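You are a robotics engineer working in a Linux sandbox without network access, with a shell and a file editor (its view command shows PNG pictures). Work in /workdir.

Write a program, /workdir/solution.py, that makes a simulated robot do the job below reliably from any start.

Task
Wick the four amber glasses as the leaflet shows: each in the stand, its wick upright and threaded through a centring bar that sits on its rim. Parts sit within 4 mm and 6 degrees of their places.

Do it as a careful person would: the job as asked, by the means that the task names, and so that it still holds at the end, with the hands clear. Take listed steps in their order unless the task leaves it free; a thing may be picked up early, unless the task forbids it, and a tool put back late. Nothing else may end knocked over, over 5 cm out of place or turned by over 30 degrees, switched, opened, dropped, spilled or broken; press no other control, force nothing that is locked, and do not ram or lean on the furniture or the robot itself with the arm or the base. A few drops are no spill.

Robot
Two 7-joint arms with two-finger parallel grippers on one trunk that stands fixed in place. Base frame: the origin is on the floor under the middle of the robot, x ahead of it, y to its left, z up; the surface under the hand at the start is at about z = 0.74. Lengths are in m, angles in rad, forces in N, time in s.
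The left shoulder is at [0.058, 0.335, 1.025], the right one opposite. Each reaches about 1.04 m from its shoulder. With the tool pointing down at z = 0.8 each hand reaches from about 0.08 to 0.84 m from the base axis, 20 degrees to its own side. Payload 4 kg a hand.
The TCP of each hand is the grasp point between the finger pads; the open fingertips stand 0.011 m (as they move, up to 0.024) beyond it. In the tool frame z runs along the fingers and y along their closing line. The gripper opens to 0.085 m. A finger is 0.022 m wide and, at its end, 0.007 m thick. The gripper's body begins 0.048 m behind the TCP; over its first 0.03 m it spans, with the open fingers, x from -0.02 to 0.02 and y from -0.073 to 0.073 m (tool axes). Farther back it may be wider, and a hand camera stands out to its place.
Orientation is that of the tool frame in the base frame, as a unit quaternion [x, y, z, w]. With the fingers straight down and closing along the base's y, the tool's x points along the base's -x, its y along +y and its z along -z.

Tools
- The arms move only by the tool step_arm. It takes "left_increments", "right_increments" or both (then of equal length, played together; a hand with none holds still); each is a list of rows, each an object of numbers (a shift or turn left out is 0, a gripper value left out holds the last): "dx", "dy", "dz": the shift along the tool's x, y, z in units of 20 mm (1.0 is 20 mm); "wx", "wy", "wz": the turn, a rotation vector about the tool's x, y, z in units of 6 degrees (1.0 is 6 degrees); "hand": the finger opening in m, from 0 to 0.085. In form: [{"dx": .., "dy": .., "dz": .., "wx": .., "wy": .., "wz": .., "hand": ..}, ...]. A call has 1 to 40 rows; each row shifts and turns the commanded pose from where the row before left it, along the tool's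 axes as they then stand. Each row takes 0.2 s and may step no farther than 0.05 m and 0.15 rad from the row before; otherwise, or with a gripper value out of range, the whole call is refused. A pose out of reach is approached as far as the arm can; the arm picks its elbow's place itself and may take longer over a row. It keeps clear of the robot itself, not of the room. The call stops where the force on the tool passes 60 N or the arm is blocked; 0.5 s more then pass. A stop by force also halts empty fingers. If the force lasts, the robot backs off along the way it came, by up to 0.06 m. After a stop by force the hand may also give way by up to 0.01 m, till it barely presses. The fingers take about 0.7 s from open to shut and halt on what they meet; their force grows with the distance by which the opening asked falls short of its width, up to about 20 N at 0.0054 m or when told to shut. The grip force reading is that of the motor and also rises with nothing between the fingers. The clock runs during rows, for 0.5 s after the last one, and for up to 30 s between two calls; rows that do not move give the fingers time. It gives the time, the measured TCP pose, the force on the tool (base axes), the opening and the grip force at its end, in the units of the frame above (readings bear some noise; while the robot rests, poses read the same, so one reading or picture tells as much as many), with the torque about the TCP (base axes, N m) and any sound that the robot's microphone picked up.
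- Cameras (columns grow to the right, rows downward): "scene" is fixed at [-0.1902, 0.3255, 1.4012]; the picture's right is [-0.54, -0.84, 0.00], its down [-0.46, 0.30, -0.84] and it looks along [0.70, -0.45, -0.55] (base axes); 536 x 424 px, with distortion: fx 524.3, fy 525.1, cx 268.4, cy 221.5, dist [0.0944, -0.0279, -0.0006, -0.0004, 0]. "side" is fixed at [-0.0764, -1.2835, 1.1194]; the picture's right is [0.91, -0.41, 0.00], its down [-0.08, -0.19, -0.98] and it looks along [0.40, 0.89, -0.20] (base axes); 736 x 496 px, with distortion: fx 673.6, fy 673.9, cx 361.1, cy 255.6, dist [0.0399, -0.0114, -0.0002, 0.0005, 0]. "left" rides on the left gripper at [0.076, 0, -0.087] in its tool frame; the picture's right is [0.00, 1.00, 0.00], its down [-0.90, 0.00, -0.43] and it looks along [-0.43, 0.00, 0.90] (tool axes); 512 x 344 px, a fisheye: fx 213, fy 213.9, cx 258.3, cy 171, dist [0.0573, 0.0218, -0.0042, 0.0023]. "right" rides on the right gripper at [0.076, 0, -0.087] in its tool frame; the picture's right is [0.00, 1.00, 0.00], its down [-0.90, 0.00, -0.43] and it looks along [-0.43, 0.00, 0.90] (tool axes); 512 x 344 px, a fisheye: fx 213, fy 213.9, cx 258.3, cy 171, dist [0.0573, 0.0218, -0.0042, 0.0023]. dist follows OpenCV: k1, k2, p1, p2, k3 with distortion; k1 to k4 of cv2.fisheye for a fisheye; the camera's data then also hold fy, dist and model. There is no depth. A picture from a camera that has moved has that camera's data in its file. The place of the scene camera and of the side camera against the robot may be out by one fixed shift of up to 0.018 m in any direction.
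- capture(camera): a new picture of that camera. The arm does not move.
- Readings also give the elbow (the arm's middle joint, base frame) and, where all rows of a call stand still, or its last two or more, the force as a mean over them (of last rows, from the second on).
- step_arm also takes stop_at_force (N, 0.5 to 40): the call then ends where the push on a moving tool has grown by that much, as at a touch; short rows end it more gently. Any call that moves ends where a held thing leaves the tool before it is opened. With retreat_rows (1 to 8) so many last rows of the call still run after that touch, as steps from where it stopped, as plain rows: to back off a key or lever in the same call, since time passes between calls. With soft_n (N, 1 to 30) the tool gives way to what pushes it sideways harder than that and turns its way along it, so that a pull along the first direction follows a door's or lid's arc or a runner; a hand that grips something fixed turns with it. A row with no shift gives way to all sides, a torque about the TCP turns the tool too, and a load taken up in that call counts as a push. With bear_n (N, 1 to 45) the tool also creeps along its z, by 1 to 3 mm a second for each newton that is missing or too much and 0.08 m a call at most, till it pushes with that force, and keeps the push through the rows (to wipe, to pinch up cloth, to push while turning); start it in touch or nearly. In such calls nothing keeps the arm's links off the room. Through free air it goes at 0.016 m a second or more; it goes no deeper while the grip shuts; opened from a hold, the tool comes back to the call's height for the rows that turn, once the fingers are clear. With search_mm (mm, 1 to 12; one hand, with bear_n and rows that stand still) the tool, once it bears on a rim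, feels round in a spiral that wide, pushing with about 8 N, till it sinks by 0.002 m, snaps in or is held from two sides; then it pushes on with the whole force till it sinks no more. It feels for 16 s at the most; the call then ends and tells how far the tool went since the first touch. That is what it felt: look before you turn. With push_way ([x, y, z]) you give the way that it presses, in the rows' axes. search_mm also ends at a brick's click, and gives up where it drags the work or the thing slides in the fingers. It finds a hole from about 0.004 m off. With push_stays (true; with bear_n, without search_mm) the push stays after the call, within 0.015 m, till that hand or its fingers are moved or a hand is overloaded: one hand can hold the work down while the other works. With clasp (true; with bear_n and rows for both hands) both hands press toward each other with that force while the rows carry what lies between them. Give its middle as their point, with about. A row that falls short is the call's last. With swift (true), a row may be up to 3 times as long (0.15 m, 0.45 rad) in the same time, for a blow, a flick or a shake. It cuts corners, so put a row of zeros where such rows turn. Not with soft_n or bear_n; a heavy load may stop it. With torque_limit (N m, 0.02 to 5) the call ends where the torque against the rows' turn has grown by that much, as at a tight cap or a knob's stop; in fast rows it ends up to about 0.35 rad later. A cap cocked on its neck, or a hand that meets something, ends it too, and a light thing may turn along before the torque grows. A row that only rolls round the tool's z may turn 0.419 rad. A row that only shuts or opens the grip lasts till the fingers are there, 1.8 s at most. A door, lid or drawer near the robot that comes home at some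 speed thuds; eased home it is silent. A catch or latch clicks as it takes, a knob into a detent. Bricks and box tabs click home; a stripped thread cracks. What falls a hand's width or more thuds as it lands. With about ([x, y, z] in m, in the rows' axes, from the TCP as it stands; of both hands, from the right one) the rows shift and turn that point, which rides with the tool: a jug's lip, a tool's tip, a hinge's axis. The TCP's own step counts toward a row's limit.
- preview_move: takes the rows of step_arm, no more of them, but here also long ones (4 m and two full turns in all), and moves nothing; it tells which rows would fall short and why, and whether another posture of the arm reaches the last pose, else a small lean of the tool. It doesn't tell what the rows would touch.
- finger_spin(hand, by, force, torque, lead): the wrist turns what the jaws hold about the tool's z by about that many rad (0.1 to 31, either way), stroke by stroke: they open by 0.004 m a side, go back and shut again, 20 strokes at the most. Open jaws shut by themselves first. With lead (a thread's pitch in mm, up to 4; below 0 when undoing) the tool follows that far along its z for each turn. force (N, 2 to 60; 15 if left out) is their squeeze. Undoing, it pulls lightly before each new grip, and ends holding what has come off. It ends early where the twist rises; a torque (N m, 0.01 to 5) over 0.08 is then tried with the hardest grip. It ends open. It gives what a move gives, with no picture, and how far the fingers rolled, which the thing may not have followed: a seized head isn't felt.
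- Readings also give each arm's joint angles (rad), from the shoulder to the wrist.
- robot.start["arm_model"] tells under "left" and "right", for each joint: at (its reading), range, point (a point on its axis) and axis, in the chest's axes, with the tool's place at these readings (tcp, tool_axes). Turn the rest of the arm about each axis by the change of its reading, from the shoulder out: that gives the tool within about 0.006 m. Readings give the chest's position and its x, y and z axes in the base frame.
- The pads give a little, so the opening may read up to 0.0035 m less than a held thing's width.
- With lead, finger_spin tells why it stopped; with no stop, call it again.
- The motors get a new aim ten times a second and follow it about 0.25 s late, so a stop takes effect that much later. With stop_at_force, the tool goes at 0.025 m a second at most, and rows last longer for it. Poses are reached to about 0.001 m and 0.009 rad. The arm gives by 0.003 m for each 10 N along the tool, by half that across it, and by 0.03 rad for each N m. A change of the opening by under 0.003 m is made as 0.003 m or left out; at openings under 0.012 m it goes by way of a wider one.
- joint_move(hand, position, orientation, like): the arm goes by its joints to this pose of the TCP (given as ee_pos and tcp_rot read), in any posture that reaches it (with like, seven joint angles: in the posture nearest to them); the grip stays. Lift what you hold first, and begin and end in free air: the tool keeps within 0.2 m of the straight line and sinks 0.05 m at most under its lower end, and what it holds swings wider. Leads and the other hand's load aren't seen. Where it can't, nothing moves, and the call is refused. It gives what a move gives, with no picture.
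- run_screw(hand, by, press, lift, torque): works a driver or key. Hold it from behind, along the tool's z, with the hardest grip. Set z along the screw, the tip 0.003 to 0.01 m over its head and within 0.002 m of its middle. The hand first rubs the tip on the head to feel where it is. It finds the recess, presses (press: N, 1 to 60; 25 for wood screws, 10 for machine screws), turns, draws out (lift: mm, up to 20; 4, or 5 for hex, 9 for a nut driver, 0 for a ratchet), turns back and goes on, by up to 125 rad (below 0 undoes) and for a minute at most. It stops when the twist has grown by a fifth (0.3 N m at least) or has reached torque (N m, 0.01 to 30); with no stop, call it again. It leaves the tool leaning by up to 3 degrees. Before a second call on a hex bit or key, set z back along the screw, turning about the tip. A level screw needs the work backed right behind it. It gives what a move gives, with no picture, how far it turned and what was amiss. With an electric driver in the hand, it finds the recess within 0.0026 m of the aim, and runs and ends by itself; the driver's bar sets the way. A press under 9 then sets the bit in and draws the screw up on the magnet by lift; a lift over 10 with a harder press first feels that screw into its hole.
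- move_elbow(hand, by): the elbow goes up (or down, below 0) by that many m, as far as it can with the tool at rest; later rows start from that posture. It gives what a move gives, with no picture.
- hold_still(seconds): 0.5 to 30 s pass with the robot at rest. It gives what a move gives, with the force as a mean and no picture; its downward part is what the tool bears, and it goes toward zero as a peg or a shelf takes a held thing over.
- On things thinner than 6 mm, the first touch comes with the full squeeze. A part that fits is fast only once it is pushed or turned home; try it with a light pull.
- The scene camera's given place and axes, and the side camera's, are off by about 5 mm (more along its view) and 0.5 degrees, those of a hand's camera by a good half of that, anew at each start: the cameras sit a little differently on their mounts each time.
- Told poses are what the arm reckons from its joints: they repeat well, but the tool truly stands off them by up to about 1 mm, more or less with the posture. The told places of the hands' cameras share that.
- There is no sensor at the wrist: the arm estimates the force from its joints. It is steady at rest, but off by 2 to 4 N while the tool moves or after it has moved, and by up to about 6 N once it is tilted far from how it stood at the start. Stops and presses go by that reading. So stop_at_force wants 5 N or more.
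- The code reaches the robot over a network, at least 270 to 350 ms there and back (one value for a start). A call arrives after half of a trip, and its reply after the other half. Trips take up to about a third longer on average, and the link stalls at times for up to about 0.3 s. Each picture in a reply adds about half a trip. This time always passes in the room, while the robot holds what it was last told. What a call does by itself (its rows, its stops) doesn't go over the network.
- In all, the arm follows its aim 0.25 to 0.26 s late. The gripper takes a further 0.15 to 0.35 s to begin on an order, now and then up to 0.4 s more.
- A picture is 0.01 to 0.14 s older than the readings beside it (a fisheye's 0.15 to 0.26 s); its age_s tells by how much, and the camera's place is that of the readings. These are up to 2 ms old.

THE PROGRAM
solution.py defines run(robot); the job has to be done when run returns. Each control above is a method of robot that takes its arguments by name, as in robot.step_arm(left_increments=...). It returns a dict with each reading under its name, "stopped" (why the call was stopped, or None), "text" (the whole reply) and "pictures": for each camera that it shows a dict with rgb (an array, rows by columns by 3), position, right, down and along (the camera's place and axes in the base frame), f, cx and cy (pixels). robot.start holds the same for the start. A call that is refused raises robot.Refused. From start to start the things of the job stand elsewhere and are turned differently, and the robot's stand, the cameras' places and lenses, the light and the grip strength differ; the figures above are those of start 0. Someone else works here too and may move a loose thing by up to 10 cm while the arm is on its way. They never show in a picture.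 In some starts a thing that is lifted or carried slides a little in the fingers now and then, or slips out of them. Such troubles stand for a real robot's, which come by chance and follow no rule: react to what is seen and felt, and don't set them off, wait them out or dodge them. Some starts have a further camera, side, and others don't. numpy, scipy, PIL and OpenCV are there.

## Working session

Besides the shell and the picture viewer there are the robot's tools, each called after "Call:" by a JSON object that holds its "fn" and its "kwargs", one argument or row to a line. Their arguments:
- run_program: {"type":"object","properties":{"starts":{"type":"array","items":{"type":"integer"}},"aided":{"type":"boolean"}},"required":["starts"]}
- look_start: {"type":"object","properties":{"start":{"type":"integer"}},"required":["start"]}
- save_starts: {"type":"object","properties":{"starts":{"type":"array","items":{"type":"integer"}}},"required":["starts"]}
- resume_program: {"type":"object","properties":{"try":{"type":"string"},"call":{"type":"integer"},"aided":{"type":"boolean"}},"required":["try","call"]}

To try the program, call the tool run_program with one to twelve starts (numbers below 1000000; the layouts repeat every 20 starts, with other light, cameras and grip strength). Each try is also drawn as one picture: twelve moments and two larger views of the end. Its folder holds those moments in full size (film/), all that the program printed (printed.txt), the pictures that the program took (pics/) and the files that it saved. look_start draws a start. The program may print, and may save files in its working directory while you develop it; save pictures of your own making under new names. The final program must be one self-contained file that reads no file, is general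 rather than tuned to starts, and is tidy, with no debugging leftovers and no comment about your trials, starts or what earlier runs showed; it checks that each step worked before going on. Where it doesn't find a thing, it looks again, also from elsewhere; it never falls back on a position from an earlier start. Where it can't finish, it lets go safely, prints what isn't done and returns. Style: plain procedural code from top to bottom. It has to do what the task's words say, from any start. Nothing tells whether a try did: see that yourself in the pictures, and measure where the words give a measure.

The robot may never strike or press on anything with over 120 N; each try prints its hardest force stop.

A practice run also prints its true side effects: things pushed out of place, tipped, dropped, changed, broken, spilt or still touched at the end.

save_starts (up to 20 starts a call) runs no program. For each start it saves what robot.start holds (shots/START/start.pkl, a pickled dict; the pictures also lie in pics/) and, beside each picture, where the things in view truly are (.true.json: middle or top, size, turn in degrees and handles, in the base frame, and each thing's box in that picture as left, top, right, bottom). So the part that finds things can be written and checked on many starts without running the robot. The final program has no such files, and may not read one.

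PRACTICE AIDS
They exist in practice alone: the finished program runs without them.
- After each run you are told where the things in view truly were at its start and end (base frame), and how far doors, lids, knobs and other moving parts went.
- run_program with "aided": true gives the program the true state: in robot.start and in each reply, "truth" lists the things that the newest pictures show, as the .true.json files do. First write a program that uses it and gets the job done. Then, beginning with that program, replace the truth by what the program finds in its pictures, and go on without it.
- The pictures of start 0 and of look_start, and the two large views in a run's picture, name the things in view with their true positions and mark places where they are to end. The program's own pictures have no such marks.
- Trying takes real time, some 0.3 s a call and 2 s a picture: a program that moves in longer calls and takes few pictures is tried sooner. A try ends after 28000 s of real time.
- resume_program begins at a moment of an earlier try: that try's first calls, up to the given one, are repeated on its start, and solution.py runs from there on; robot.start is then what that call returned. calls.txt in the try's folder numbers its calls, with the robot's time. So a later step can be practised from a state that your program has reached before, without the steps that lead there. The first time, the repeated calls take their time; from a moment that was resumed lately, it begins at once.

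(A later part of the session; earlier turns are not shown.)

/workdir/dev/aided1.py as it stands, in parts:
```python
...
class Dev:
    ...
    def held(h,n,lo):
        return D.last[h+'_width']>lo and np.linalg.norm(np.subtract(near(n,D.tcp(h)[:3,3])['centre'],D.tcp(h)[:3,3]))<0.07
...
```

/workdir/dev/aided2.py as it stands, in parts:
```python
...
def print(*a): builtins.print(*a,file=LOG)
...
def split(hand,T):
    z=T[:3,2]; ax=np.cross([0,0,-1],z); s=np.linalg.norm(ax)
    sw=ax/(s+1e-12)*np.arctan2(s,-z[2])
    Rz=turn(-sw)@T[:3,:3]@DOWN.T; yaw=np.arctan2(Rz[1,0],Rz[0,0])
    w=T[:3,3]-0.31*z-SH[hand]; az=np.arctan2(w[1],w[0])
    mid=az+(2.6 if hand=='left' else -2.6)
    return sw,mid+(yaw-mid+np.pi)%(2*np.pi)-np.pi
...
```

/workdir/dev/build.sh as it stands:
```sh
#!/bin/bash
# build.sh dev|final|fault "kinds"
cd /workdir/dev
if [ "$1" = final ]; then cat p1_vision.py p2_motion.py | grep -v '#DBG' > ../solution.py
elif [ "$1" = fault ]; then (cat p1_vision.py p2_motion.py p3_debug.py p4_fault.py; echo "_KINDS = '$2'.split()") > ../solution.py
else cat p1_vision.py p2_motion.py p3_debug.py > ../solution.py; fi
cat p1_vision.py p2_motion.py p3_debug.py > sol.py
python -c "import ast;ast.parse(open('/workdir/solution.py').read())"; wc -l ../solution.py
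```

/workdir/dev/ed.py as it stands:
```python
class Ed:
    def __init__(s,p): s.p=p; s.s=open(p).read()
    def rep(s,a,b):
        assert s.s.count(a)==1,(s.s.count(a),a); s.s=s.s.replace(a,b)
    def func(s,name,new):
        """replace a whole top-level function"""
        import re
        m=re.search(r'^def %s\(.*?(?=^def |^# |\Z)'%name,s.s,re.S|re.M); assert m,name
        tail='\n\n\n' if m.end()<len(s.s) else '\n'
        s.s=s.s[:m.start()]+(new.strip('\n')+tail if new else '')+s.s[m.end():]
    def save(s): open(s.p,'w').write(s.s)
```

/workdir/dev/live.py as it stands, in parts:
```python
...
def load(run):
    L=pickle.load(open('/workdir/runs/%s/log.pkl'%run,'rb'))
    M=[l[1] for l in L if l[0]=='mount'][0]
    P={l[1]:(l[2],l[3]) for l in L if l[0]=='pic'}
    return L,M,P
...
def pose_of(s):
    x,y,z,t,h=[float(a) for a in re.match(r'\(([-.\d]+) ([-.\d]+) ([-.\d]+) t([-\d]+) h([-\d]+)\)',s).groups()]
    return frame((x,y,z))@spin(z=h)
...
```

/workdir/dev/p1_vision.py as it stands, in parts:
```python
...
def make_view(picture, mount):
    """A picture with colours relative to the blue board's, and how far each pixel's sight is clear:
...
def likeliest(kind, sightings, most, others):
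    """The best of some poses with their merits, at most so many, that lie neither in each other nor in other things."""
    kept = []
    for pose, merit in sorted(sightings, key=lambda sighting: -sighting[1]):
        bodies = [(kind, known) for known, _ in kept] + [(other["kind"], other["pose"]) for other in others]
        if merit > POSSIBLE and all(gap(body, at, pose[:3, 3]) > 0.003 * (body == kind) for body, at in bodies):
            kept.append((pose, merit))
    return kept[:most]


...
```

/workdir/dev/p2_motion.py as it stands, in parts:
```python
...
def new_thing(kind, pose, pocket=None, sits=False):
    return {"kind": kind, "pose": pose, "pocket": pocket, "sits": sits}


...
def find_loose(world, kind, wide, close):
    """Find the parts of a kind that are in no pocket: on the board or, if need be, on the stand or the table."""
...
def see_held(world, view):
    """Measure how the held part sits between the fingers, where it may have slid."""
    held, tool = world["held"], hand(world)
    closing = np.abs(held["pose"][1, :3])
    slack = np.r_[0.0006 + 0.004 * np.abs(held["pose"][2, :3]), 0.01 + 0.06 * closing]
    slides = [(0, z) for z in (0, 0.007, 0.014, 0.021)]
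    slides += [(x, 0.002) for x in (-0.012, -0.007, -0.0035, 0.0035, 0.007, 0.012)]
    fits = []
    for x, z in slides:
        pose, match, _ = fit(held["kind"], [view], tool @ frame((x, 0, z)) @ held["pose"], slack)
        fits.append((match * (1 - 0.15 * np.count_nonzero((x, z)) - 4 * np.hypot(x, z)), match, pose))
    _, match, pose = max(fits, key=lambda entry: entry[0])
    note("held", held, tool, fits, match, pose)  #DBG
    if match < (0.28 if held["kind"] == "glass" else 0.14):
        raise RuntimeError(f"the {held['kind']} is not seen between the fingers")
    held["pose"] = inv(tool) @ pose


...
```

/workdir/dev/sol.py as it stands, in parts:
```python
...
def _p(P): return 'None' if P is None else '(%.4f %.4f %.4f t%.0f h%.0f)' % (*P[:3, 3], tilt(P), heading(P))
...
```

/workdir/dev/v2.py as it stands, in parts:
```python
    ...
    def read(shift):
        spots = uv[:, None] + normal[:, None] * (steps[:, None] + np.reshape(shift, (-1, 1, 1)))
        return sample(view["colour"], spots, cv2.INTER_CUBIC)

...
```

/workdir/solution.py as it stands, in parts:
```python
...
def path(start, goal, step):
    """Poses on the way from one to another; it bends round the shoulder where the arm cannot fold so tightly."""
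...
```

```bash
cd /workdir/dev; export OMP_NUM_THREADS=1 OPENBLAS_NUM_THREADS=1; python - <<'E'
from ed import Ed
e=Ed('p1_vision.py')
e.rep('''    kept = []
    for pose, merit in sorted(sightings, key=lambda sighting: -sighting[1]):''','''    kept, favour = [], 0.08 * (kind == "wick")  # a pale strip passes for a lying wick sooner than for a standing one
    for pose, merit in sorted(sightings, key=lambda sighting: -sighting[1] - favour * sighting[0][2, 2]):''')
e.save()
e=Ed('p2_motion.py')
e.rep('(0.28 if held["kind"] == "glass" else 0.14)','(0.28 if held["kind"] == "glass" else 0.1)')
e.save()
E
./build.sh final; awk 'length>120' ../solution.py; cp p1_vision.py p1_v29.py; cp p2_motion.py p2_v29.py; diff final_v28.py ../solution.py
cat > t_ph.py <<'E'
from live import *
for run in ('035_start279','030_start251','027_start241'):
    L,M,P=load(run); T=open('/workdir/runs/%s/dev_log.txt'%run).read().split('\nFILL')[0]
    things=[new_thing(k,pose_of(s)) for k,s in re.findall(r'SURVEY (\w+) (\(.*?\))',T) if k!='wick']
    views=[make_view(P[n][0],M) for n in sorted(P)[:6]]
    w={'things':things,'phantoms':[]}; find_loose(w,'wick',views,[])
    print(run,[sol._p(t['pose']) for t in w['things'] if t['kind']=='wick'])
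E
python t_ph.py
```

```text
1194 ../solution.py
471,472c471,472
<     kept = []
<     for pose, merit in sorted(sightings, key=lambda sighting: -sighting[1]):
---
>     kept, favour = [], 0.08 * (kind == "wick")  # a pale strip passes for a lying wick sooner than for a standing one
>     for pose, merit in sorted(sightings, key=lambda sighting: -sighting[1] - favour * sighting[0][2, 2]):
1029c1029
<     if match < (0.28 if held["kind"] == "glass" else 0.14):
---
>     if match < (0.28 if held["kind"] == "glass" else 0.1):
1076c1076
<     if pocket is not None and hand(world)[2, 3] > tool[2, 3] + 0.004:
---
>     if pocket is not None and hand(world)[2, 3] > tool[2, 3] + 0.007:
035_start279 ['(0.4344 -0.3852 0.7925 t1 h0)', '(0.5045 -0.3850 0.7925 t1 h0)', '(0.4337 -0.4603 0.7910 t1 h0)', '(0.5046 -0.4593 0.7916 t1 h-0)']
030_start251 ['(0.6054 -0.4100 0.7917 t2 h0)', '(0.5348 -0.4099 0.7922 t1 h0)', '(0.6718 0.0121 0.7755 t63 h78)', '(0.5327 -0.3334 0.7924 t2 h0)']
027_start241 ['(0.4829 -0.3845 0.7921 t0 h-0)', '(0.5532 -0.4594 0.7911 t1 h-0)', '(0.5531 -0.3842 0.7920 t0 h-0)', '(0.4829 -0.4594 0.7914 t0 h-0)']
```

Call:
{"fn": "run_program", "kwargs": {
  "starts": [300,301,302,303,304,305,306,307,308,309,310,311]
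}}

```text
start 300: the program ran to its end; ended at 722 s after 294 calls; force stops 0; side effects: none; picture: runs/036_start300/film.png
truly, at the start (base frame, m): amber glass middle [0.473, 0.194, 0.777], turned -1.0 degrees; long wick middle [0.503, -0.385, 0.792], turned -90.0 degrees; centring bar middle [0.277, -0.189, 0.756], turned 134.0 degrees; amber glass middle [0.389, 0.103, 0.777], turned 70.0 degrees; long wick middle [0.503, -0.46, 0.792], turned -90.0 degrees; centring bar middle [0.418, -0.516, 0.756], turned -170.0 degrees; amber glass middle [0.329, -0.009, 0.777], turned 125.0 degrees; long wick middle [0.433, -0.385, 0.792], turned -90.0 degrees; centring bar middle [0.288, -0.247, 0.756], turned 13.0 degrees; amber glass middle [0.329, -0.107, 0.777], turned 54.0 degrees; long wick middle [0.433, -0.46, 0.792], turned -90.0 degrees; centring bar middle [0.342, -0.534, 0.756], turned -56.0 degrees; pouring stand middle [0.468, -0.17, 0.763], turned -90.0 degrees; candle batch leaflet middle [0.727, -0.193, 0.873], turned -87.0 degrees; blue work board middle [0.403, -0.17, 0.744], turned -90.0 degrees
truly, at the end (base frame, m): amber glass middle [0.468, -0.053, 0.793], turned -46.0 degrees; long wick middle [0.468, -0.131, 0.814], turned -90.0 degrees; centring bar middle [0.468, -0.053, 0.822], turned 0.0 degrees; amber glass middle [0.469, -0.132, 0.793], turned 10.0 degrees; long wick middle [0.469, -0.288, 0.814], turned -90.0 degrees; centring bar middle [0.467, -0.209, 0.822], turned 0.0 degrees; amber glass middle [0.467, -0.209, 0.793], turned 125.0 degrees; long wick middle [0.467, -0.053, 0.814], turned -90.0 degrees; centring bar middle [0.469, -0.13, 0.822], turned 0.0 degrees; amber glass middle [0.467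, -0.286, 0.793], turned 54.0 degrees; long wick middle [0.467, -0.209, 0.814], turned -90.0 degrees; centring bar middle [0.468, -0.287, 0.822], turned 180.0 degrees; pouring stand middle [0.468, -0.17, 0.763], turned -90.0 degrees; blue work board middle [0.403, -0.17, 0.744], turned -90.0 degrees; candle batch leaflet middle [0.727, -0.193, 0.873], turned -87.0 degrees
Looking again: a glass is not where it was seen
Not done: nothing

start 301: the program ran to its end; ended at 619 s after 262 calls; force stops 0; side effects: none; picture: runs/036_start301/film.png
truly, at the start (base frame, m): amber glass middle [0.368, 0.133, 0.777], turned -4.0 degrees; long wick middle [0.553, -0.385, 0.792], turned -90.0 degrees; centring bar middle [0.423, -0.26, 0.756], turned -119.0 degrees; amber glass middle [0.405, 0.214, 0.777], turned -13.0 degrees; long wick middle [0.553, -0.46, 0.792], turned -90.0 degrees; centring bar middle [0.33, -0.449, 0.756], turned -55.0 degrees; amber glass middle [0.411, -0.016, 0.777], turned 14.0 degrees; long wick middle [0.483, -0.385, 0.792], turned -90.0 degrees; centring bar middle [0.32, -0.139, 0.756], turned -78.0 degrees; amber glass middle [0.57, 0.222, 0.777], turned -35.0 degrees; long wick middle [0.483, -0.46, 0.792], turned -90.0 degrees; centring bar middle [0.482, -0.515, 0.756], turned 83.0 degrees; pouring stand middle [0.518, -0.17, 0.763], turned -90.0 degrees; blue work board middle [0.453, -0.17, 0.744], turned -90.0 degrees; candle batch leaflet middle [0.756, -0.2, 0.873], turned -89.0 degrees
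truly, at the end (base frame, m): amber glass middle [0.518, -0.209, 0.793], turned -4.0 degrees; long wick middle [0.519, -0.131, 0.814], turned -90.0 degrees; centring bar middle [0.519, -0.13, 0.822], turned 0.0 degrees; amber glass middle [0.518, -0.13, 0.793], turned -59.0 degrees; long wick middle [0.518, -0.287, 0.814], turned -75.0 degrees; centring bar middle [0.518, -0.287, 0.822], turned 180.0 degrees; amber glass middle [0.518, -0.287, 0.793], turned 14.0 degrees; long wick middle [0.519, -0.053, 0.814], turned -90.0 degrees; centring bar middle [0.519, -0.054, 0.822], turned 0.0 degrees; amber glass middle [0.518, -0.054, 0.793], turned -34.0 degrees; long wick middle [0.518, -0.209, 0.814], turned -90.0 degrees; centring bar middle [0.519, -0.209, 0.822], turned 0.0 degrees; pouring stand middle [0.518, -0.17, 0.763], turned -90.0 degrees; blue work board middle [0.453, -0.17, 0.744], turned -90.0 degrees; candle batch leaflet middle [0.756, -0.2, 0.873], turned -89.0 degrees
Not done: nothing

start 302: the program ran to its end; ended at 734 s after 301 calls; force stops 0; side effects: none; picture: runs/036_start302/film.png
truly, at the start (base frame, m): amber glass middle [0.577, 0.1, 0.777], turned 96.0 degrees; long wick middle [0.553, -0.385, 0.792], turned -90.0 degrees; centring bar middle [0.36, -0.111, 0.756], turned 167.0 degrees; amber glass middle [0.45, 0.229, 0.777], turned -169.0 degrees; long wick middle [0.553, -0.46, 0.792], turned -90.0 degrees; centring bar middle [0.619, -0.504, 0.752], turned -55.0 degrees; amber glass middle [0.421, -0.011, 0.777], turned 93.0 degrees; long wick middle [0.483, -0.385, 0.792], turned -90.0 degrees; centring bar middle [0.342, -0.5, 0.756], turned 98.0 degrees; amber glass middle [0.384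, 0.069, 0.777], turned 5.0 degrees; long wick middle [0.483, -0.46, 0.792], turned -90.0 degrees; centring bar middle [0.423, -0.489, 0.756], turned -92.0 degrees; pouring stand middle [0.518, -0.17, 0.763], turned -90.0 degrees; blue work board middle [0.453, -0.17, 0.744], turned -90.0 degrees; candle batch leaflet middle [0.776, -0.149, 0.873], turned -95.0 degrees
truly, at the end (base frame, m): amber glass middle [0.518, -0.131, 0.793], turned 96.0 degrees; long wick middle [0.518, -0.131, 0.814], turned -90.0 degrees; centring bar middle [0.518, -0.053, 0.822], turned 180.0 degrees; amber glass middle [0.518, -0.053, 0.793], turned 146.0 degrees; long wick middle [0.518, -0.288, 0.814], turned -60.0 degrees; centring bar middle [0.519, -0.288, 0.822], turned 180.0 degrees; amber glass middle [0.519, -0.288, 0.793], turned 93.0 degrees; long wick middle [0.518, -0.054, 0.814], turned -90.0 degrees; centring bar middle [0.517, -0.209, 0.822], turned 180.0 degrees; amber glass middle [0.518, -0.209, 0.793], turned -47.0 degrees; long wick middle [0.518, -0.209, 0.814], turned -90.0 degrees; centring bar middle [0.517, -0.131, 0.822], turned -180.0 degrees; pouring stand middle [0.518, -0.17, 0.763], turned -90.0 degrees; blue work board middle [0.453, -0.17, 0.744], turned -90.0 degrees; candle batch leaflet middle [0.776, -0.149, 0.873], turned -95.0 degrees
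Looking again: a glass is not where it was seen
Not done: nothing

start 303: the program ran to its end; ended at 676 s after 295 calls; force stops 0; side effects: none; picture: runs/036_start303/film.png
truly, at the start (base frame, m): amber glass middle [0.472, 0.213, 0.777], turned 51.0 degrees; long wick middle [0.603, -0.385, 0.792], turned -90.0 degrees; centring bar middle [0.42, -0.261, 0.756], turned -54.0 degrees; amber glass middle [0.415, 0.118, 0.777], turned 76.0 degrees; long wick middle [0.603, -0.46, 0.792], turned -90.0 degrees; centring bar middle [0.382, -0.145, 0.756], turned 93.0 degrees; amber glass middle [0.464, -0.143, 0.777], turned 131.0 degrees; long wick middle [0.533, -0.385, 0.792], turned -90.0 degrees; centring bar middle [0.399, -0.542, 0.756], turned -80.0 degrees; amber glass middle [0.418, -0.042, 0.777], turned -133.0 degrees; long wick middle [0.533, -0.46, 0.792], turned -90.0 degrees; centring bar middle [0.67, -0.491, 0.752], turned 135.0 degrees; pouring stand middle [0.568, -0.17, 0.763], turned -90.0 degrees; blue work board middle [0.503, -0.17, 0.744], turned -90.0 degrees; candle batch leaflet middle [0.824, -0.206, 0.873], turned -93.0 degrees
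truly, at the end (base frame, m): amber glass middle [0.568, -0.054, 0.793], turned 51.0 degrees; long wick middle [0.567, -0.053, 0.814], turned -90.0 degrees; centring bar middle [0.568, -0.132, 0.822], turned 0.0 degrees; amber glass middle [0.568, -0.132, 0.793], turned 31.0 degrees; long wick middle [0.568, -0.209, 0.814], turned -90.0 degrees; centring bar middle [0.568, -0.053, 0.822], turned -180.0 degrees; amber glass middle [0.568, -0.287, 0.793], turned 118.0 degrees; long wick middle [0.568, -0.132, 0.814], turned -90.0 degrees; centring bar middle [0.568, -0.209, 0.822], turned 180.0 degrees; amber glass middle [0.567, -0.209, 0.793], turned -134.0 degrees; long wick middle [0.567, -0.286, 0.814], turned -75.0 degrees; centring bar middle [0.568, -0.287, 0.822], turned 179.0 degrees; pouring stand middle [0.568, -0.17, 0.763], turned -90.0 degrees; blue work board middle [0.503, -0.17, 0.744], turned -90.0 degrees; candle batch leaflet middle [0.824, -0.206, 0.873], turned -93.0 degrees
Looking again: a glass is not where it was seen
Not done: nothing

start 304: the program ran to its end; ended at 719 s after 294 calls; force stops 0; side effects: none; picture: runs/036_start304/film.png
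truly, at the start (base frame, m): amber glass middle [0.46, 0.215, 0.777], turned -177.0 degrees; long wick middle [0.553, -0.335, 0.792], turned -90.0 degrees; centring bar middle [0.409, -0.207, 0.756], turned -144.0 degrees; amber glass middle [0.553, 0.267, 0.777], turned -52.0 degrees; long wick middle [0.553, -0.41, 0.792], turned -90.0 degrees; centring bar middle [0.4, -0.144, 0.756], turned 158.0 degrees; amber glass middle [0.418, 0.124, 0.777], turned 139.0 degrees; long wick middle [0.483, -0.335, 0.792], turned -90.0 degrees; centring bar middle [0.359, -0.083, 0.756], turned 165.0 degrees; amber glass middle [0.537, 0.175, 0.777], turned -18.0 degrees; long wick middle [0.483, -0.41, 0.792], turned -90.0 degrees; centring bar middle [0.418, -0.451, 0.756], turned -68.0 degrees; blue work board middle [0.453, -0.12, 0.744], turned -90.0 degrees; pouring stand middle [0.518, -0.12, 0.763], turned -90.0 degrees; candle batch leaflet middle [0.758, -0.073, 0.873], turned -88.0 degrees
truly, at the end (base frame, m): amber glass middle [0.518, -0.081, 0.793], turned -177.0 degrees; long wick middle [0.517, -0.004, 0.814], turned -90.0 degrees; centring bar middle [0.518, -0.161, 0.822], turned -180.0 degrees; amber glass middle [0.517, -0.004, 0.793], turned 7.0 degrees; long wick middle [0.518, -0.237, 0.814], turned -75.0 degrees; centring bar middle [0.519, -0.081, 0.822], turned -180.0 degrees; amber glass middle [0.518, -0.237, 0.793], turned 140.0 degrees; long wick middle [0.519, -0.082, 0.814], turned -60.0 degrees; centring bar middle [0.517, -0.004, 0.822], turned 180.0 degrees; amber glass middle [0.518, -0.16, 0.793], turned -77.0 degrees; long wick middle [0.518, -0.16, 0.814], turned -90.0 degrees; centring bar middle [0.517, -0.236, 0.822],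 turned -180.0 degrees; pouring stand middle [0.518, -0.12, 0.763], turned -90.0 degrees; blue work board middle [0.453, -0.12, 0.744], turned -90.0 degrees; candle batch leaflet middle [0.758, -0.073, 0.873], turned -88.0 degrees
Looking again: a glass is not where it was seen
Not done: nothing

start 305: the program ran to its end; ended at 624 s after 259 calls; force stops 0; side effects: none; picture: runs/036_start305/film.png
truly, at the start (base frame, m): amber glass middle [0.542, 0.106, 0.777], turned 125.0 degrees; long wick middle [0.503, -0.385, 0.792], turned -90.0 degrees; centring bar middle [0.51, -0.546, 0.756], turned -29.0 degrees; amber glass middle [0.463, 0.199, 0.777], turned -117.0 degrees; long wick middle [0.503, -0.46, 0.792], turned -90.0 degrees; centring bar middle [0.468, -0.425, 0.756], turned 89.0 degrees; amber glass middle [0.277, -0.114, 0.777], turned 162.0 degrees; long wick middle [0.433, -0.385, 0.792], turned -90.0 degrees; centring bar middle [0.287, -0.363, 0.756], turned -149.0 degrees; amber glass middle [0.335, 0.07, 0.777], turned 45.0 degrees; long wick middle [0.433, -0.46, 0.792], turned -90.0 degrees; centring bar middle [0.363, -0.507, 0.756], turned -42.0 degrees; pouring stand middle [0.468, -0.17, 0.763], turned -90.0 degrees; blue work board middle [0.403, -0.17, 0.744], turned -90.0 degrees; candle batch leaflet middle [0.726, -0.14, 0.873], turned -92.0 degrees
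truly, at the end (base frame, m): amber glass middle [0.468, -0.131, 0.793], turned 125.0 degrees; long wick middle [0.467, -0.131, 0.814], turned -90.0 degrees; centring bar middle [0.47, -0.286, 0.822], turned 0.0 degrees; amber glass middle [0.468, -0.053, 0.793], turned -162.0 degrees; long wick middle [0.468, -0.208, 0.814], turned -75.0 degrees; centring bar middle [0.468, -0.053, 0.822], turned 0.0 degrees; amber glass middle [0.469, -0.286, 0.793], turned 163.0 degrees; long wick middle [0.468, -0.053, 0.814], turned -90.0 degrees; centring bar middle [0.467, -0.13, 0.822], turned 180.0 degrees; amber glass middle [0.468, -0.21, 0.793], turned 46.0 degrees; long wick middle [0.469, -0.287, 0.814], turned -90.0 degrees; centring bar middle [0.468, -0.209, 0.822], turned 0.0 degrees; pouring stand middle [0.468, -0.17, 0.763], turned -90.0 degrees; blue work board middle [0.403, -0.17, 0.744], turned -90.0 degrees; candle batch leaflet middle [0.726, -0.14, 0.873], turned -92.0 degrees
Not done: nothing

start 306: the program ran to its end; ended at 641 s after 258 calls; force stops 0; side effects: none; picture: runs/036_start306/film.png
truly, at the start (base frame, m): amber glass middle [0.314, -0.169, 0.777], turned -108.0 degrees; long wick middle [0.503, -0.385, 0.792], turned -90.0 degrees; centring bar middle [0.366, -0.401, 0.756], turned -99.0 degrees; amber glass middle [0.418, 0.215, 0.777], turned 18.0 degrees; long wick middle [0.503, -0.46, 0.792], turned -90.0 degrees; centring bar middle [0.272, -0.366, 0.756], turned 19.0 degrees; amber glass middle [0.47, 0.054, 0.777], turned 71.0 degrees; long wick middle [0.433, -0.385, 0.792], turned -90.0 degrees; centring bar middle [0.561, -0.535, 0.756], turned 95.0 degrees; amber glass middle [0.337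, 0.084, 0.777], turned 18.0 degrees; long wick middle [0.433, -0.46, 0.792], turned -90.0 degrees; centring bar middle [0.311, -0.466, 0.756], turned -128.0 degrees; pouring stand middle [0.468, -0.17, 0.763], turned -90.0 degrees; blue work board middle [0.403, -0.17, 0.744], turned -90.0 degrees; candle batch leaflet middle [0.711, -0.221, 0.873], turned -81.0 degrees
truly, at the end (base frame, m): amber glass middle [0.469, -0.287, 0.793], turned -107.0 degrees; long wick middle [0.467, -0.131, 0.814], turned -75.0 degrees; centring bar middle [0.467, -0.054, 0.822], turned 0.0 degrees; amber glass middle [0.468, -0.054, 0.793], turned -27.0 degrees; long wick middle [0.468, -0.209, 0.814], turned -90.0 degrees; centring bar middle [0.468, -0.209, 0.822], turned 1.0 degrees; amber glass middle [0.467, -0.21, 0.793], turned 71.0 degrees; long wick middle [0.467, -0.054, 0.814], turned -90.0 degrees; centring bar middle [0.469, -0.287, 0.822], turned 0.0 degrees; amber glass middle [0.468, -0.131, 0.793], turned -28.0 degrees; long wick middle [0.469, -0.287, 0.814], turned -90.0 degrees; centring bar middle [0.468, -0.131, 0.822], turned -179.0 degrees; pouring stand middle [0.468, -0.17, 0.763], turned -90.0 degrees; blue work board middle [0.403, -0.17, 0.744], turned -90.0 degrees; candle batch leaflet middle [0.711, -0.221, 0.873], turned -81.0 degrees
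Not done: nothing

start 307: the program ran to its end; ended at 670 s after 284 calls; force stops 0; side effects: none; picture: runs/036_start307/film.png
truly, at the start (base frame, m): amber glass middle [0.374, 0.109, 0.777], turned -110.0 degrees; long wick middle [0.503, -0.385, 0.792], turned -90.0 degrees; centring bar middle [0.262, -0.347, 0.756], turned -39.0 degrees; amber glass middle [0.575, 0.142, 0.774], turned 81.0 degrees; long wick middle [0.503, -0.46, 0.792], turned -90.0 degrees; centring bar middle [0.246, -0.165, 0.756], turned -72.0 degrees; amber glass middle [0.487, 0.177, 0.777], turned 15.0 degrees; long wick middle [0.433, -0.385, 0.792], turned -90.0 degrees; centring bar middle [0.367, -0.451, 0.756], turned -145.0 degrees; amber glass middle [0.343, -0.087, 0.777], turned -15.0 degrees; long wick middle [0.433, -0.46, 0.792], turned -90.0 degrees; centring bar middle [0.367, -0.538, 0.756], turned 37.0 degrees; pouring stand middle [0.468, -0.17, 0.763], turned -90.0 degrees; blue work board middle [0.403, -0.17, 0.744], turned -90.0 degrees; candle batch leaflet middle [0.699, -0.235, 0.873], turned -91.0 degrees
truly, at the end (base frame, m): amber glass middle [0.468, -0.209, 0.793], turned -110.0 degrees; long wick middle [0.468, -0.129, 0.814], turned -75.0 degrees; centring bar middle [0.468, -0.21, 0.822], turned 0.0 degrees; amber glass middle [0.467, -0.053, 0.793], turned 65.0 degrees; long wick middle [0.467, -0.209, 0.814], turned -90.0 degrees; centring bar middle [0.468, -0.053, 0.822], turned 0.0 degrees; amber glass middle [0.469, -0.13, 0.793], turned -30.0 degrees; long wick middle [0.468, -0.052, 0.814], turned -90.0 degrees; centring bar middle [0.469, -0.129, 0.822], turned 180.0 degrees; amber glass middle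 [0.469, -0.287, 0.793], turned -15.0 degrees; long wick middle [0.469, -0.287, 0.814], turned -89.0 degrees; centring bar middle [0.469, -0.287, 0.822], turned 0.0 degrees; pouring stand middle [0.468, -0.17, 0.763], turned -90.0 degrees; blue work board middle [0.403, -0.17, 0.744], turned -90.0 degrees; candle batch leaflet middle [0.699, -0.235, 0.873], turned -91.0 degrees
Not done: nothing

start 308: the program ran to its end; ended at 618 s after 259 calls; force stops 0; side effects: none; picture: runs/036_start308/film.png
truly, at the start (base frame, m): amber glass middle [0.299, 0.137, 0.777], turned -29.0 degrees; long wick middle [0.503, -0.385, 0.792], turned -90.0 degrees; centring bar middle [0.276, -0.27, 0.756], turned -168.0 degrees; amber glass middle [0.431, 0.193, 0.777], turned -152.0 degrees; long wick middle [0.503, -0.46, 0.792], turned -90.0 degrees; centring bar middle [0.266, -0.07, 0.756], turned 157.0 degrees; amber glass middle [0.299, -0.003, 0.777], turned 170.0 degrees; long wick middle [0.433, -0.385, 0.792], turned -90.0 degrees; centring bar middle [0.297, -0.406, 0.756], turned 24.0 degrees; amber glass middle [0.347, -0.113, 0.777], turned -54.0 degrees; long wick middle [0.433, -0.46, 0.792], turned -90.0 degrees; centring bar middle [0.322, -0.554, 0.756], turned -113.0 degrees; pouring stand middle [0.468, -0.17, 0.763], turned -90.0 degrees; blue work board middle [0.403, -0.17, 0.744], turned -90.0 degrees; candle batch leaflet middle [0.688, -0.13, 0.873], turned -90.0 degrees
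truly, at the end (base frame, m): amber glass middle [0.469, -0.13, 0.793], turned -74.0 degrees; long wick middle [0.469, -0.131, 0.814], turned -90.0 degrees; centring bar middle [0.469, -0.131, 0.822], turned -180.0 degrees; amber glass middle [0.468, -0.053, 0.793], turned 164.0 degrees; long wick middle [0.468, -0.21, 0.814], turned -90.0 degrees; centring bar middle [0.468, -0.052, 0.822], turned 180.0 degrees; amber glass middle [0.469, -0.209, 0.793], turned 170.0 degrees; long wick middle [0.468, -0.053, 0.814], turned -59.0 degrees; centring bar middle [0.469, -0.209, 0.822], turned 0.0 degrees; amber glass middle [0.468, -0.287, 0.793], turned -54.0 degrees; long wick middle [0.468, -0.287, 0.814], turned -90.0 degrees; centring bar middle [0.469, -0.287, 0.822], turned 0.0 degrees; pouring stand middle [0.468, -0.17, 0.763], turned -90.0 degrees; blue work board middle [0.403, -0.17, 0.744], turned -90.0 degrees; candle batch leaflet middle [0.688, -0.13, 0.873], turned -90.0 degrees
Not done: nothing

start 309: the program ran to its end; ended at 608 s after 260 calls; force stops 0; side effects: none; picture: runs/036_start309/film.png
truly, at the start (base frame, m): amber glass middle [0.285, 0.009, 0.777], turned 44.0 degrees; long wick middle [0.503, -0.385, 0.792], turned -90.0 degrees; centring bar middle [0.322, -0.217, 0.756], turned -100.0 degrees; amber glass middle [0.527, 0.188, 0.777], turned 135.0 degrees; long wick middle [0.503, -0.46, 0.792], turned -90.0 degrees; centring bar middle [0.555, -0.525, 0.756], turned -78.0 degrees; amber glass middle [0.509, 0.049, 0.777], turned -92.0 degrees; long wick middle [0.433, -0.385, 0.792], turned -90.0 degrees; centring bar middle [0.249, -0.404, 0.756], turned -113.0 degrees; amber glass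 middle [0.317, 0.185, 0.777], turned -151.0 degrees; long wick middle [0.433, -0.46, 0.792], turned -90.0 degrees; centring bar middle [0.45, -0.544, 0.756], turned 105.0 degrees; pouring stand middle [0.468, -0.17, 0.763], turned -90.0 degrees; blue work board middle [0.403, -0.17, 0.744], turned -90.0 degrees; candle batch leaflet middle [0.71, -0.14, 0.873], turned -86.0 degrees
truly, at the end (base frame, m): amber glass middle [0.468, -0.21, 0.793], turned 44.0 degrees; long wick middle [0.468, -0.053, 0.814], turned -90.0 degrees; centring bar middle [0.469, -0.053, 0.822], turned 180.0 degrees; amber glass middle [0.469, -0.054, 0.793], turned 135.0 degrees; long wick middle [0.468, -0.209, 0.814], turned -90.0 degrees; centring bar middle [0.468, -0.21, 0.822], turned -180.0 degrees; amber glass middle [0.468, -0.288, 0.793], turned -92.0 degrees; long wick middle [0.468, -0.131, 0.814], turned -60.0 degrees; centring bar middle [0.468, -0.289, 0.822], turned -179.0 degrees; amber glass middle [0.467, -0.131, 0.793], turned -106.0 degrees; long wick middle [0.468, -0.288, 0.814], turned -90.0 degrees; centring bar middle [0.468, -0.132, 0.822], turned 0.0 degrees; pouring stand middle [0.468, -0.17, 0.763], turned -90.0 degrees; blue work board middle [0.403, -0.17, 0.744], turned -90.0 degrees; candle batch leaflet middle [0.71, -0.14, 0.873], turned -86.0 degrees
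Not done: nothing

start 310: the program ran to its end; ended at 757 s after 300 calls; force stops 0; side effects: none; picture: runs/036_start310/film.png
truly, at the start (base frame, m): amber glass middle [0.358, -0.141, 0.777], turned 94.0 degrees; long wick middle [0.503, -0.385, 0.792], turned -90.0 degrees; centring bar middle [0.319, -0.282, 0.756], turned 137.0 degrees; amber glass middle [0.512, 0.073, 0.777], turned -168.0 degrees; long wick middle [0.503, -0.46, 0.792], turned -90.0 degrees; centring bar middle [0.568, -0.459, 0.752], turned 46.0 degrees; amber glass middle [0.322, -0.03, 0.777], turned -121.0 degrees; long wick middle [0.433, -0.385, 0.792], turned -90.0 degrees; centring bar middle [0.262, -0.301, 0.756], turned -104.0 degrees; amber glass middle [0.444, 0.194, 0.777], turned 76.0 degrees; long wick middle [0.433, -0.46, 0.792], turned -90.0 degrees; centring bar middle [0.283, -0.175, 0.756], turned -67.0 degrees; pouring stand middle [0.468, -0.17, 0.763], turned -90.0 degrees; blue work board middle [0.403, -0.17, 0.744], turned -90.0 degrees; candle batch leaflet middle [0.705, -0.196, 0.873], turned -85.0 degrees
truly, at the end (base frame, m): amber glass middle [0.468, -0.287, 0.793], turned 114.0 degrees; long wick middle [0.468, -0.132, 0.814], turned -90.0 degrees; centring bar middle [0.468, -0.131, 0.822], turned -180.0 degrees; amber glass middle [0.467, -0.131, 0.793], turned 148.0 degrees; long wick middle [0.467, -0.209, 0.814], turned -90.0 degrees; centring bar middle [0.468, -0.288, 0.822], turned 180.0 degrees; amber glass middle [0.467, -0.209, 0.793], turned -120.0 degrees; long wick middle [0.468, -0.054, 0.814], turned -90.0 degrees; centring bar middle [0.467, -0.21, 0.822], turned 0.0 degrees; amber glass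 middle [0.468, -0.053, 0.793], turned 76.0 degrees; long wick middle [0.467, -0.288, 0.814], turned -90.0 degrees; centring bar middle [0.468, -0.053, 0.822], turned 0.0 degrees; pouring stand middle [0.468, -0.17, 0.763], turned -90.0 degrees; blue work board middle [0.403, -0.17, 0.744], turned -90.0 degrees; candle batch leaflet middle [0.705, -0.196, 0.873], turned -85.0 degrees
Looking again: a glass is not where it was seen
Not done: nothing

start 311: the program ran to its end; ended at 887 s after 361 calls; force stops 0; side effects: none; picture: runs/036_start311/film.png
truly, at the start (base frame, m): amber glass middle [0.612, 0.108, 0.777], turned -77.0 degrees; long wick middle [0.603, -0.335, 0.792], turned -90.0 degrees; centring bar middle [0.442, 0.005, 0.756], turned -91.0 degrees; amber glass middle [0.349, -0.015, 0.777], turned -129.0 degrees; long wick middle [0.603, -0.41, 0.792], turned -90.0 degrees; centring bar middle [0.376, -0.472, 0.756], turned 0.0 degrees; amber glass middle [0.482, 0.268, 0.777], turned 133.0 degrees; long wick middle [0.533, -0.335, 0.792], turned -90.0 degrees; centring bar middle [0.395, -0.165, 0.756], turned -16.0 degrees; amber glass middle [0.449, 0.176, 0.777], turned -17.0 degrees; long wick middle [0.533, -0.41, 0.792], turned -90.0 degrees; centring bar middle [0.608, -0.508, 0.756], turned 121.0 degrees; blue work board middle [0.503, -0.12, 0.744], turned -90.0 degrees; pouring stand middle [0.568, -0.12, 0.763], turned -90.0 degrees; candle batch leaflet middle [0.805, -0.149, 0.873], turned -82.0 degrees
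truly, at the end (base frame, m): amber glass middle [0.568, -0.158, 0.793], turned -77.0 degrees; long wick middle [0.566, -0.003, 0.814], turned -63.0 degrees; centring bar middle [0.567, -0.238, 0.822], turned -179.0 degrees; amber glass middle [0.568, -0.238, 0.793], turned -133.0 degrees; long wick middle [0.568, -0.238, 0.814], turned -89.0 degrees; centring bar middle [0.568, -0.159, 0.822], turned 0.0 degrees; amber glass middle [0.569, -0.004, 0.793], turned 164.0 degrees; long wick middle [0.57, -0.082, 0.814], turned -41.0 degrees; centring bar middle [0.567, -0.003, 0.822], turned 180.0 degrees; amber glass middle [0.569, -0.082, 0.793], turned 50.0 degrees; long wick middle [0.568, -0.16, 0.814], turned -90.0 degrees; centring bar middle [0.57, -0.081, 0.822], turned 0.0 degrees; pouring stand middle [0.569, -0.12, 0.763], turned -90.0 degrees; blue work board middle [0.503, -0.12, 0.744], turned -90.0 degrees; candle batch leaflet middle [0.805, -0.149, 0.873], turned -82.0 degrees
Looking again: stopped in row 10 (right hand): the held thing left the tool; the commanded pose is now the measured one
Looking again: stopped in row 9 (right hand): the held thing left the tool; the commanded pose is now the measured one
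Not done: nothing
```

```bash
cd /workdir; cp solution.py dev/final_v29.py; python - <<'E'
from PIL import Image, ImageDraw
import glob,os
W=Image.new('RGB',(5*300,2*237))
for i,s in enumerate((300,302,303,304,310)):
    fs=sorted(glob.glob(f'runs/036_start{s}/film/*.png'))
    for j,f in enumerate((fs[0],fs[2])):
        im=Image.open(f).convert('RGB').resize((300,237)); ImageDraw.Draw(im).text((4,4),f'{s} {os.path.basename(f)}',fill=(255,255,0)); W.paste(im,(i*300,j*237))
W.save('/tmp/moved.png')
for s in (300,302,303,304,310):
    L=[l.split() for l in open(f'runs/036_start{s}/calls.txt')]
    print(s,''.join({'capture':'C','step_arm':'s'}.get(l[3],'J') for l in L if len(l)>3)[:110])
E
```

```text
300 JsJsCsCsCsCsCsCsCsCsCsCsCsCsCsssssCsssssCsCsCsCsssssCsssssCsCsCsCsssCsCsCsCsCsCsCsCsCsCsCsCsCsCsCsCsssssCsssss
302 JsJsCsCsCsCsCsCsCsCsCsCsCsCsCsssssCsssssCsCsCsCsssCsCsCsCsCsCsCsCsCsCsCsCsCsCsCsCsssssCsssssCsCsCsCsssssCsssss
303 JsJsCsCsCsCsCsCsCsCsCsCsCsCsCsssCsCsCsCsCsCsCsCsCsCsCsCsCsCsCsCsssssCsssssCsCsCsCsssssCsssssCsCsCsCsssssCsssss
304 JsJsCsCsCsCsCsCsCsCsCsCsCsCsCsssssCsssssCsCsCsCsssCsCsCsCsCsCsCsCsCsCsCsCsCsCsCsCsssssCsssssCsCsCsCsssssCsssss
310 JJsCsCsCsCsCsCsCsCsCsCsCsCsCsssCsCsCsCsCsCsCsCsCsCsCsCsCsCsCsCsssssCsssssCsCsCsCsssssCsssssCsCsCsCsssssCsssssC
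```

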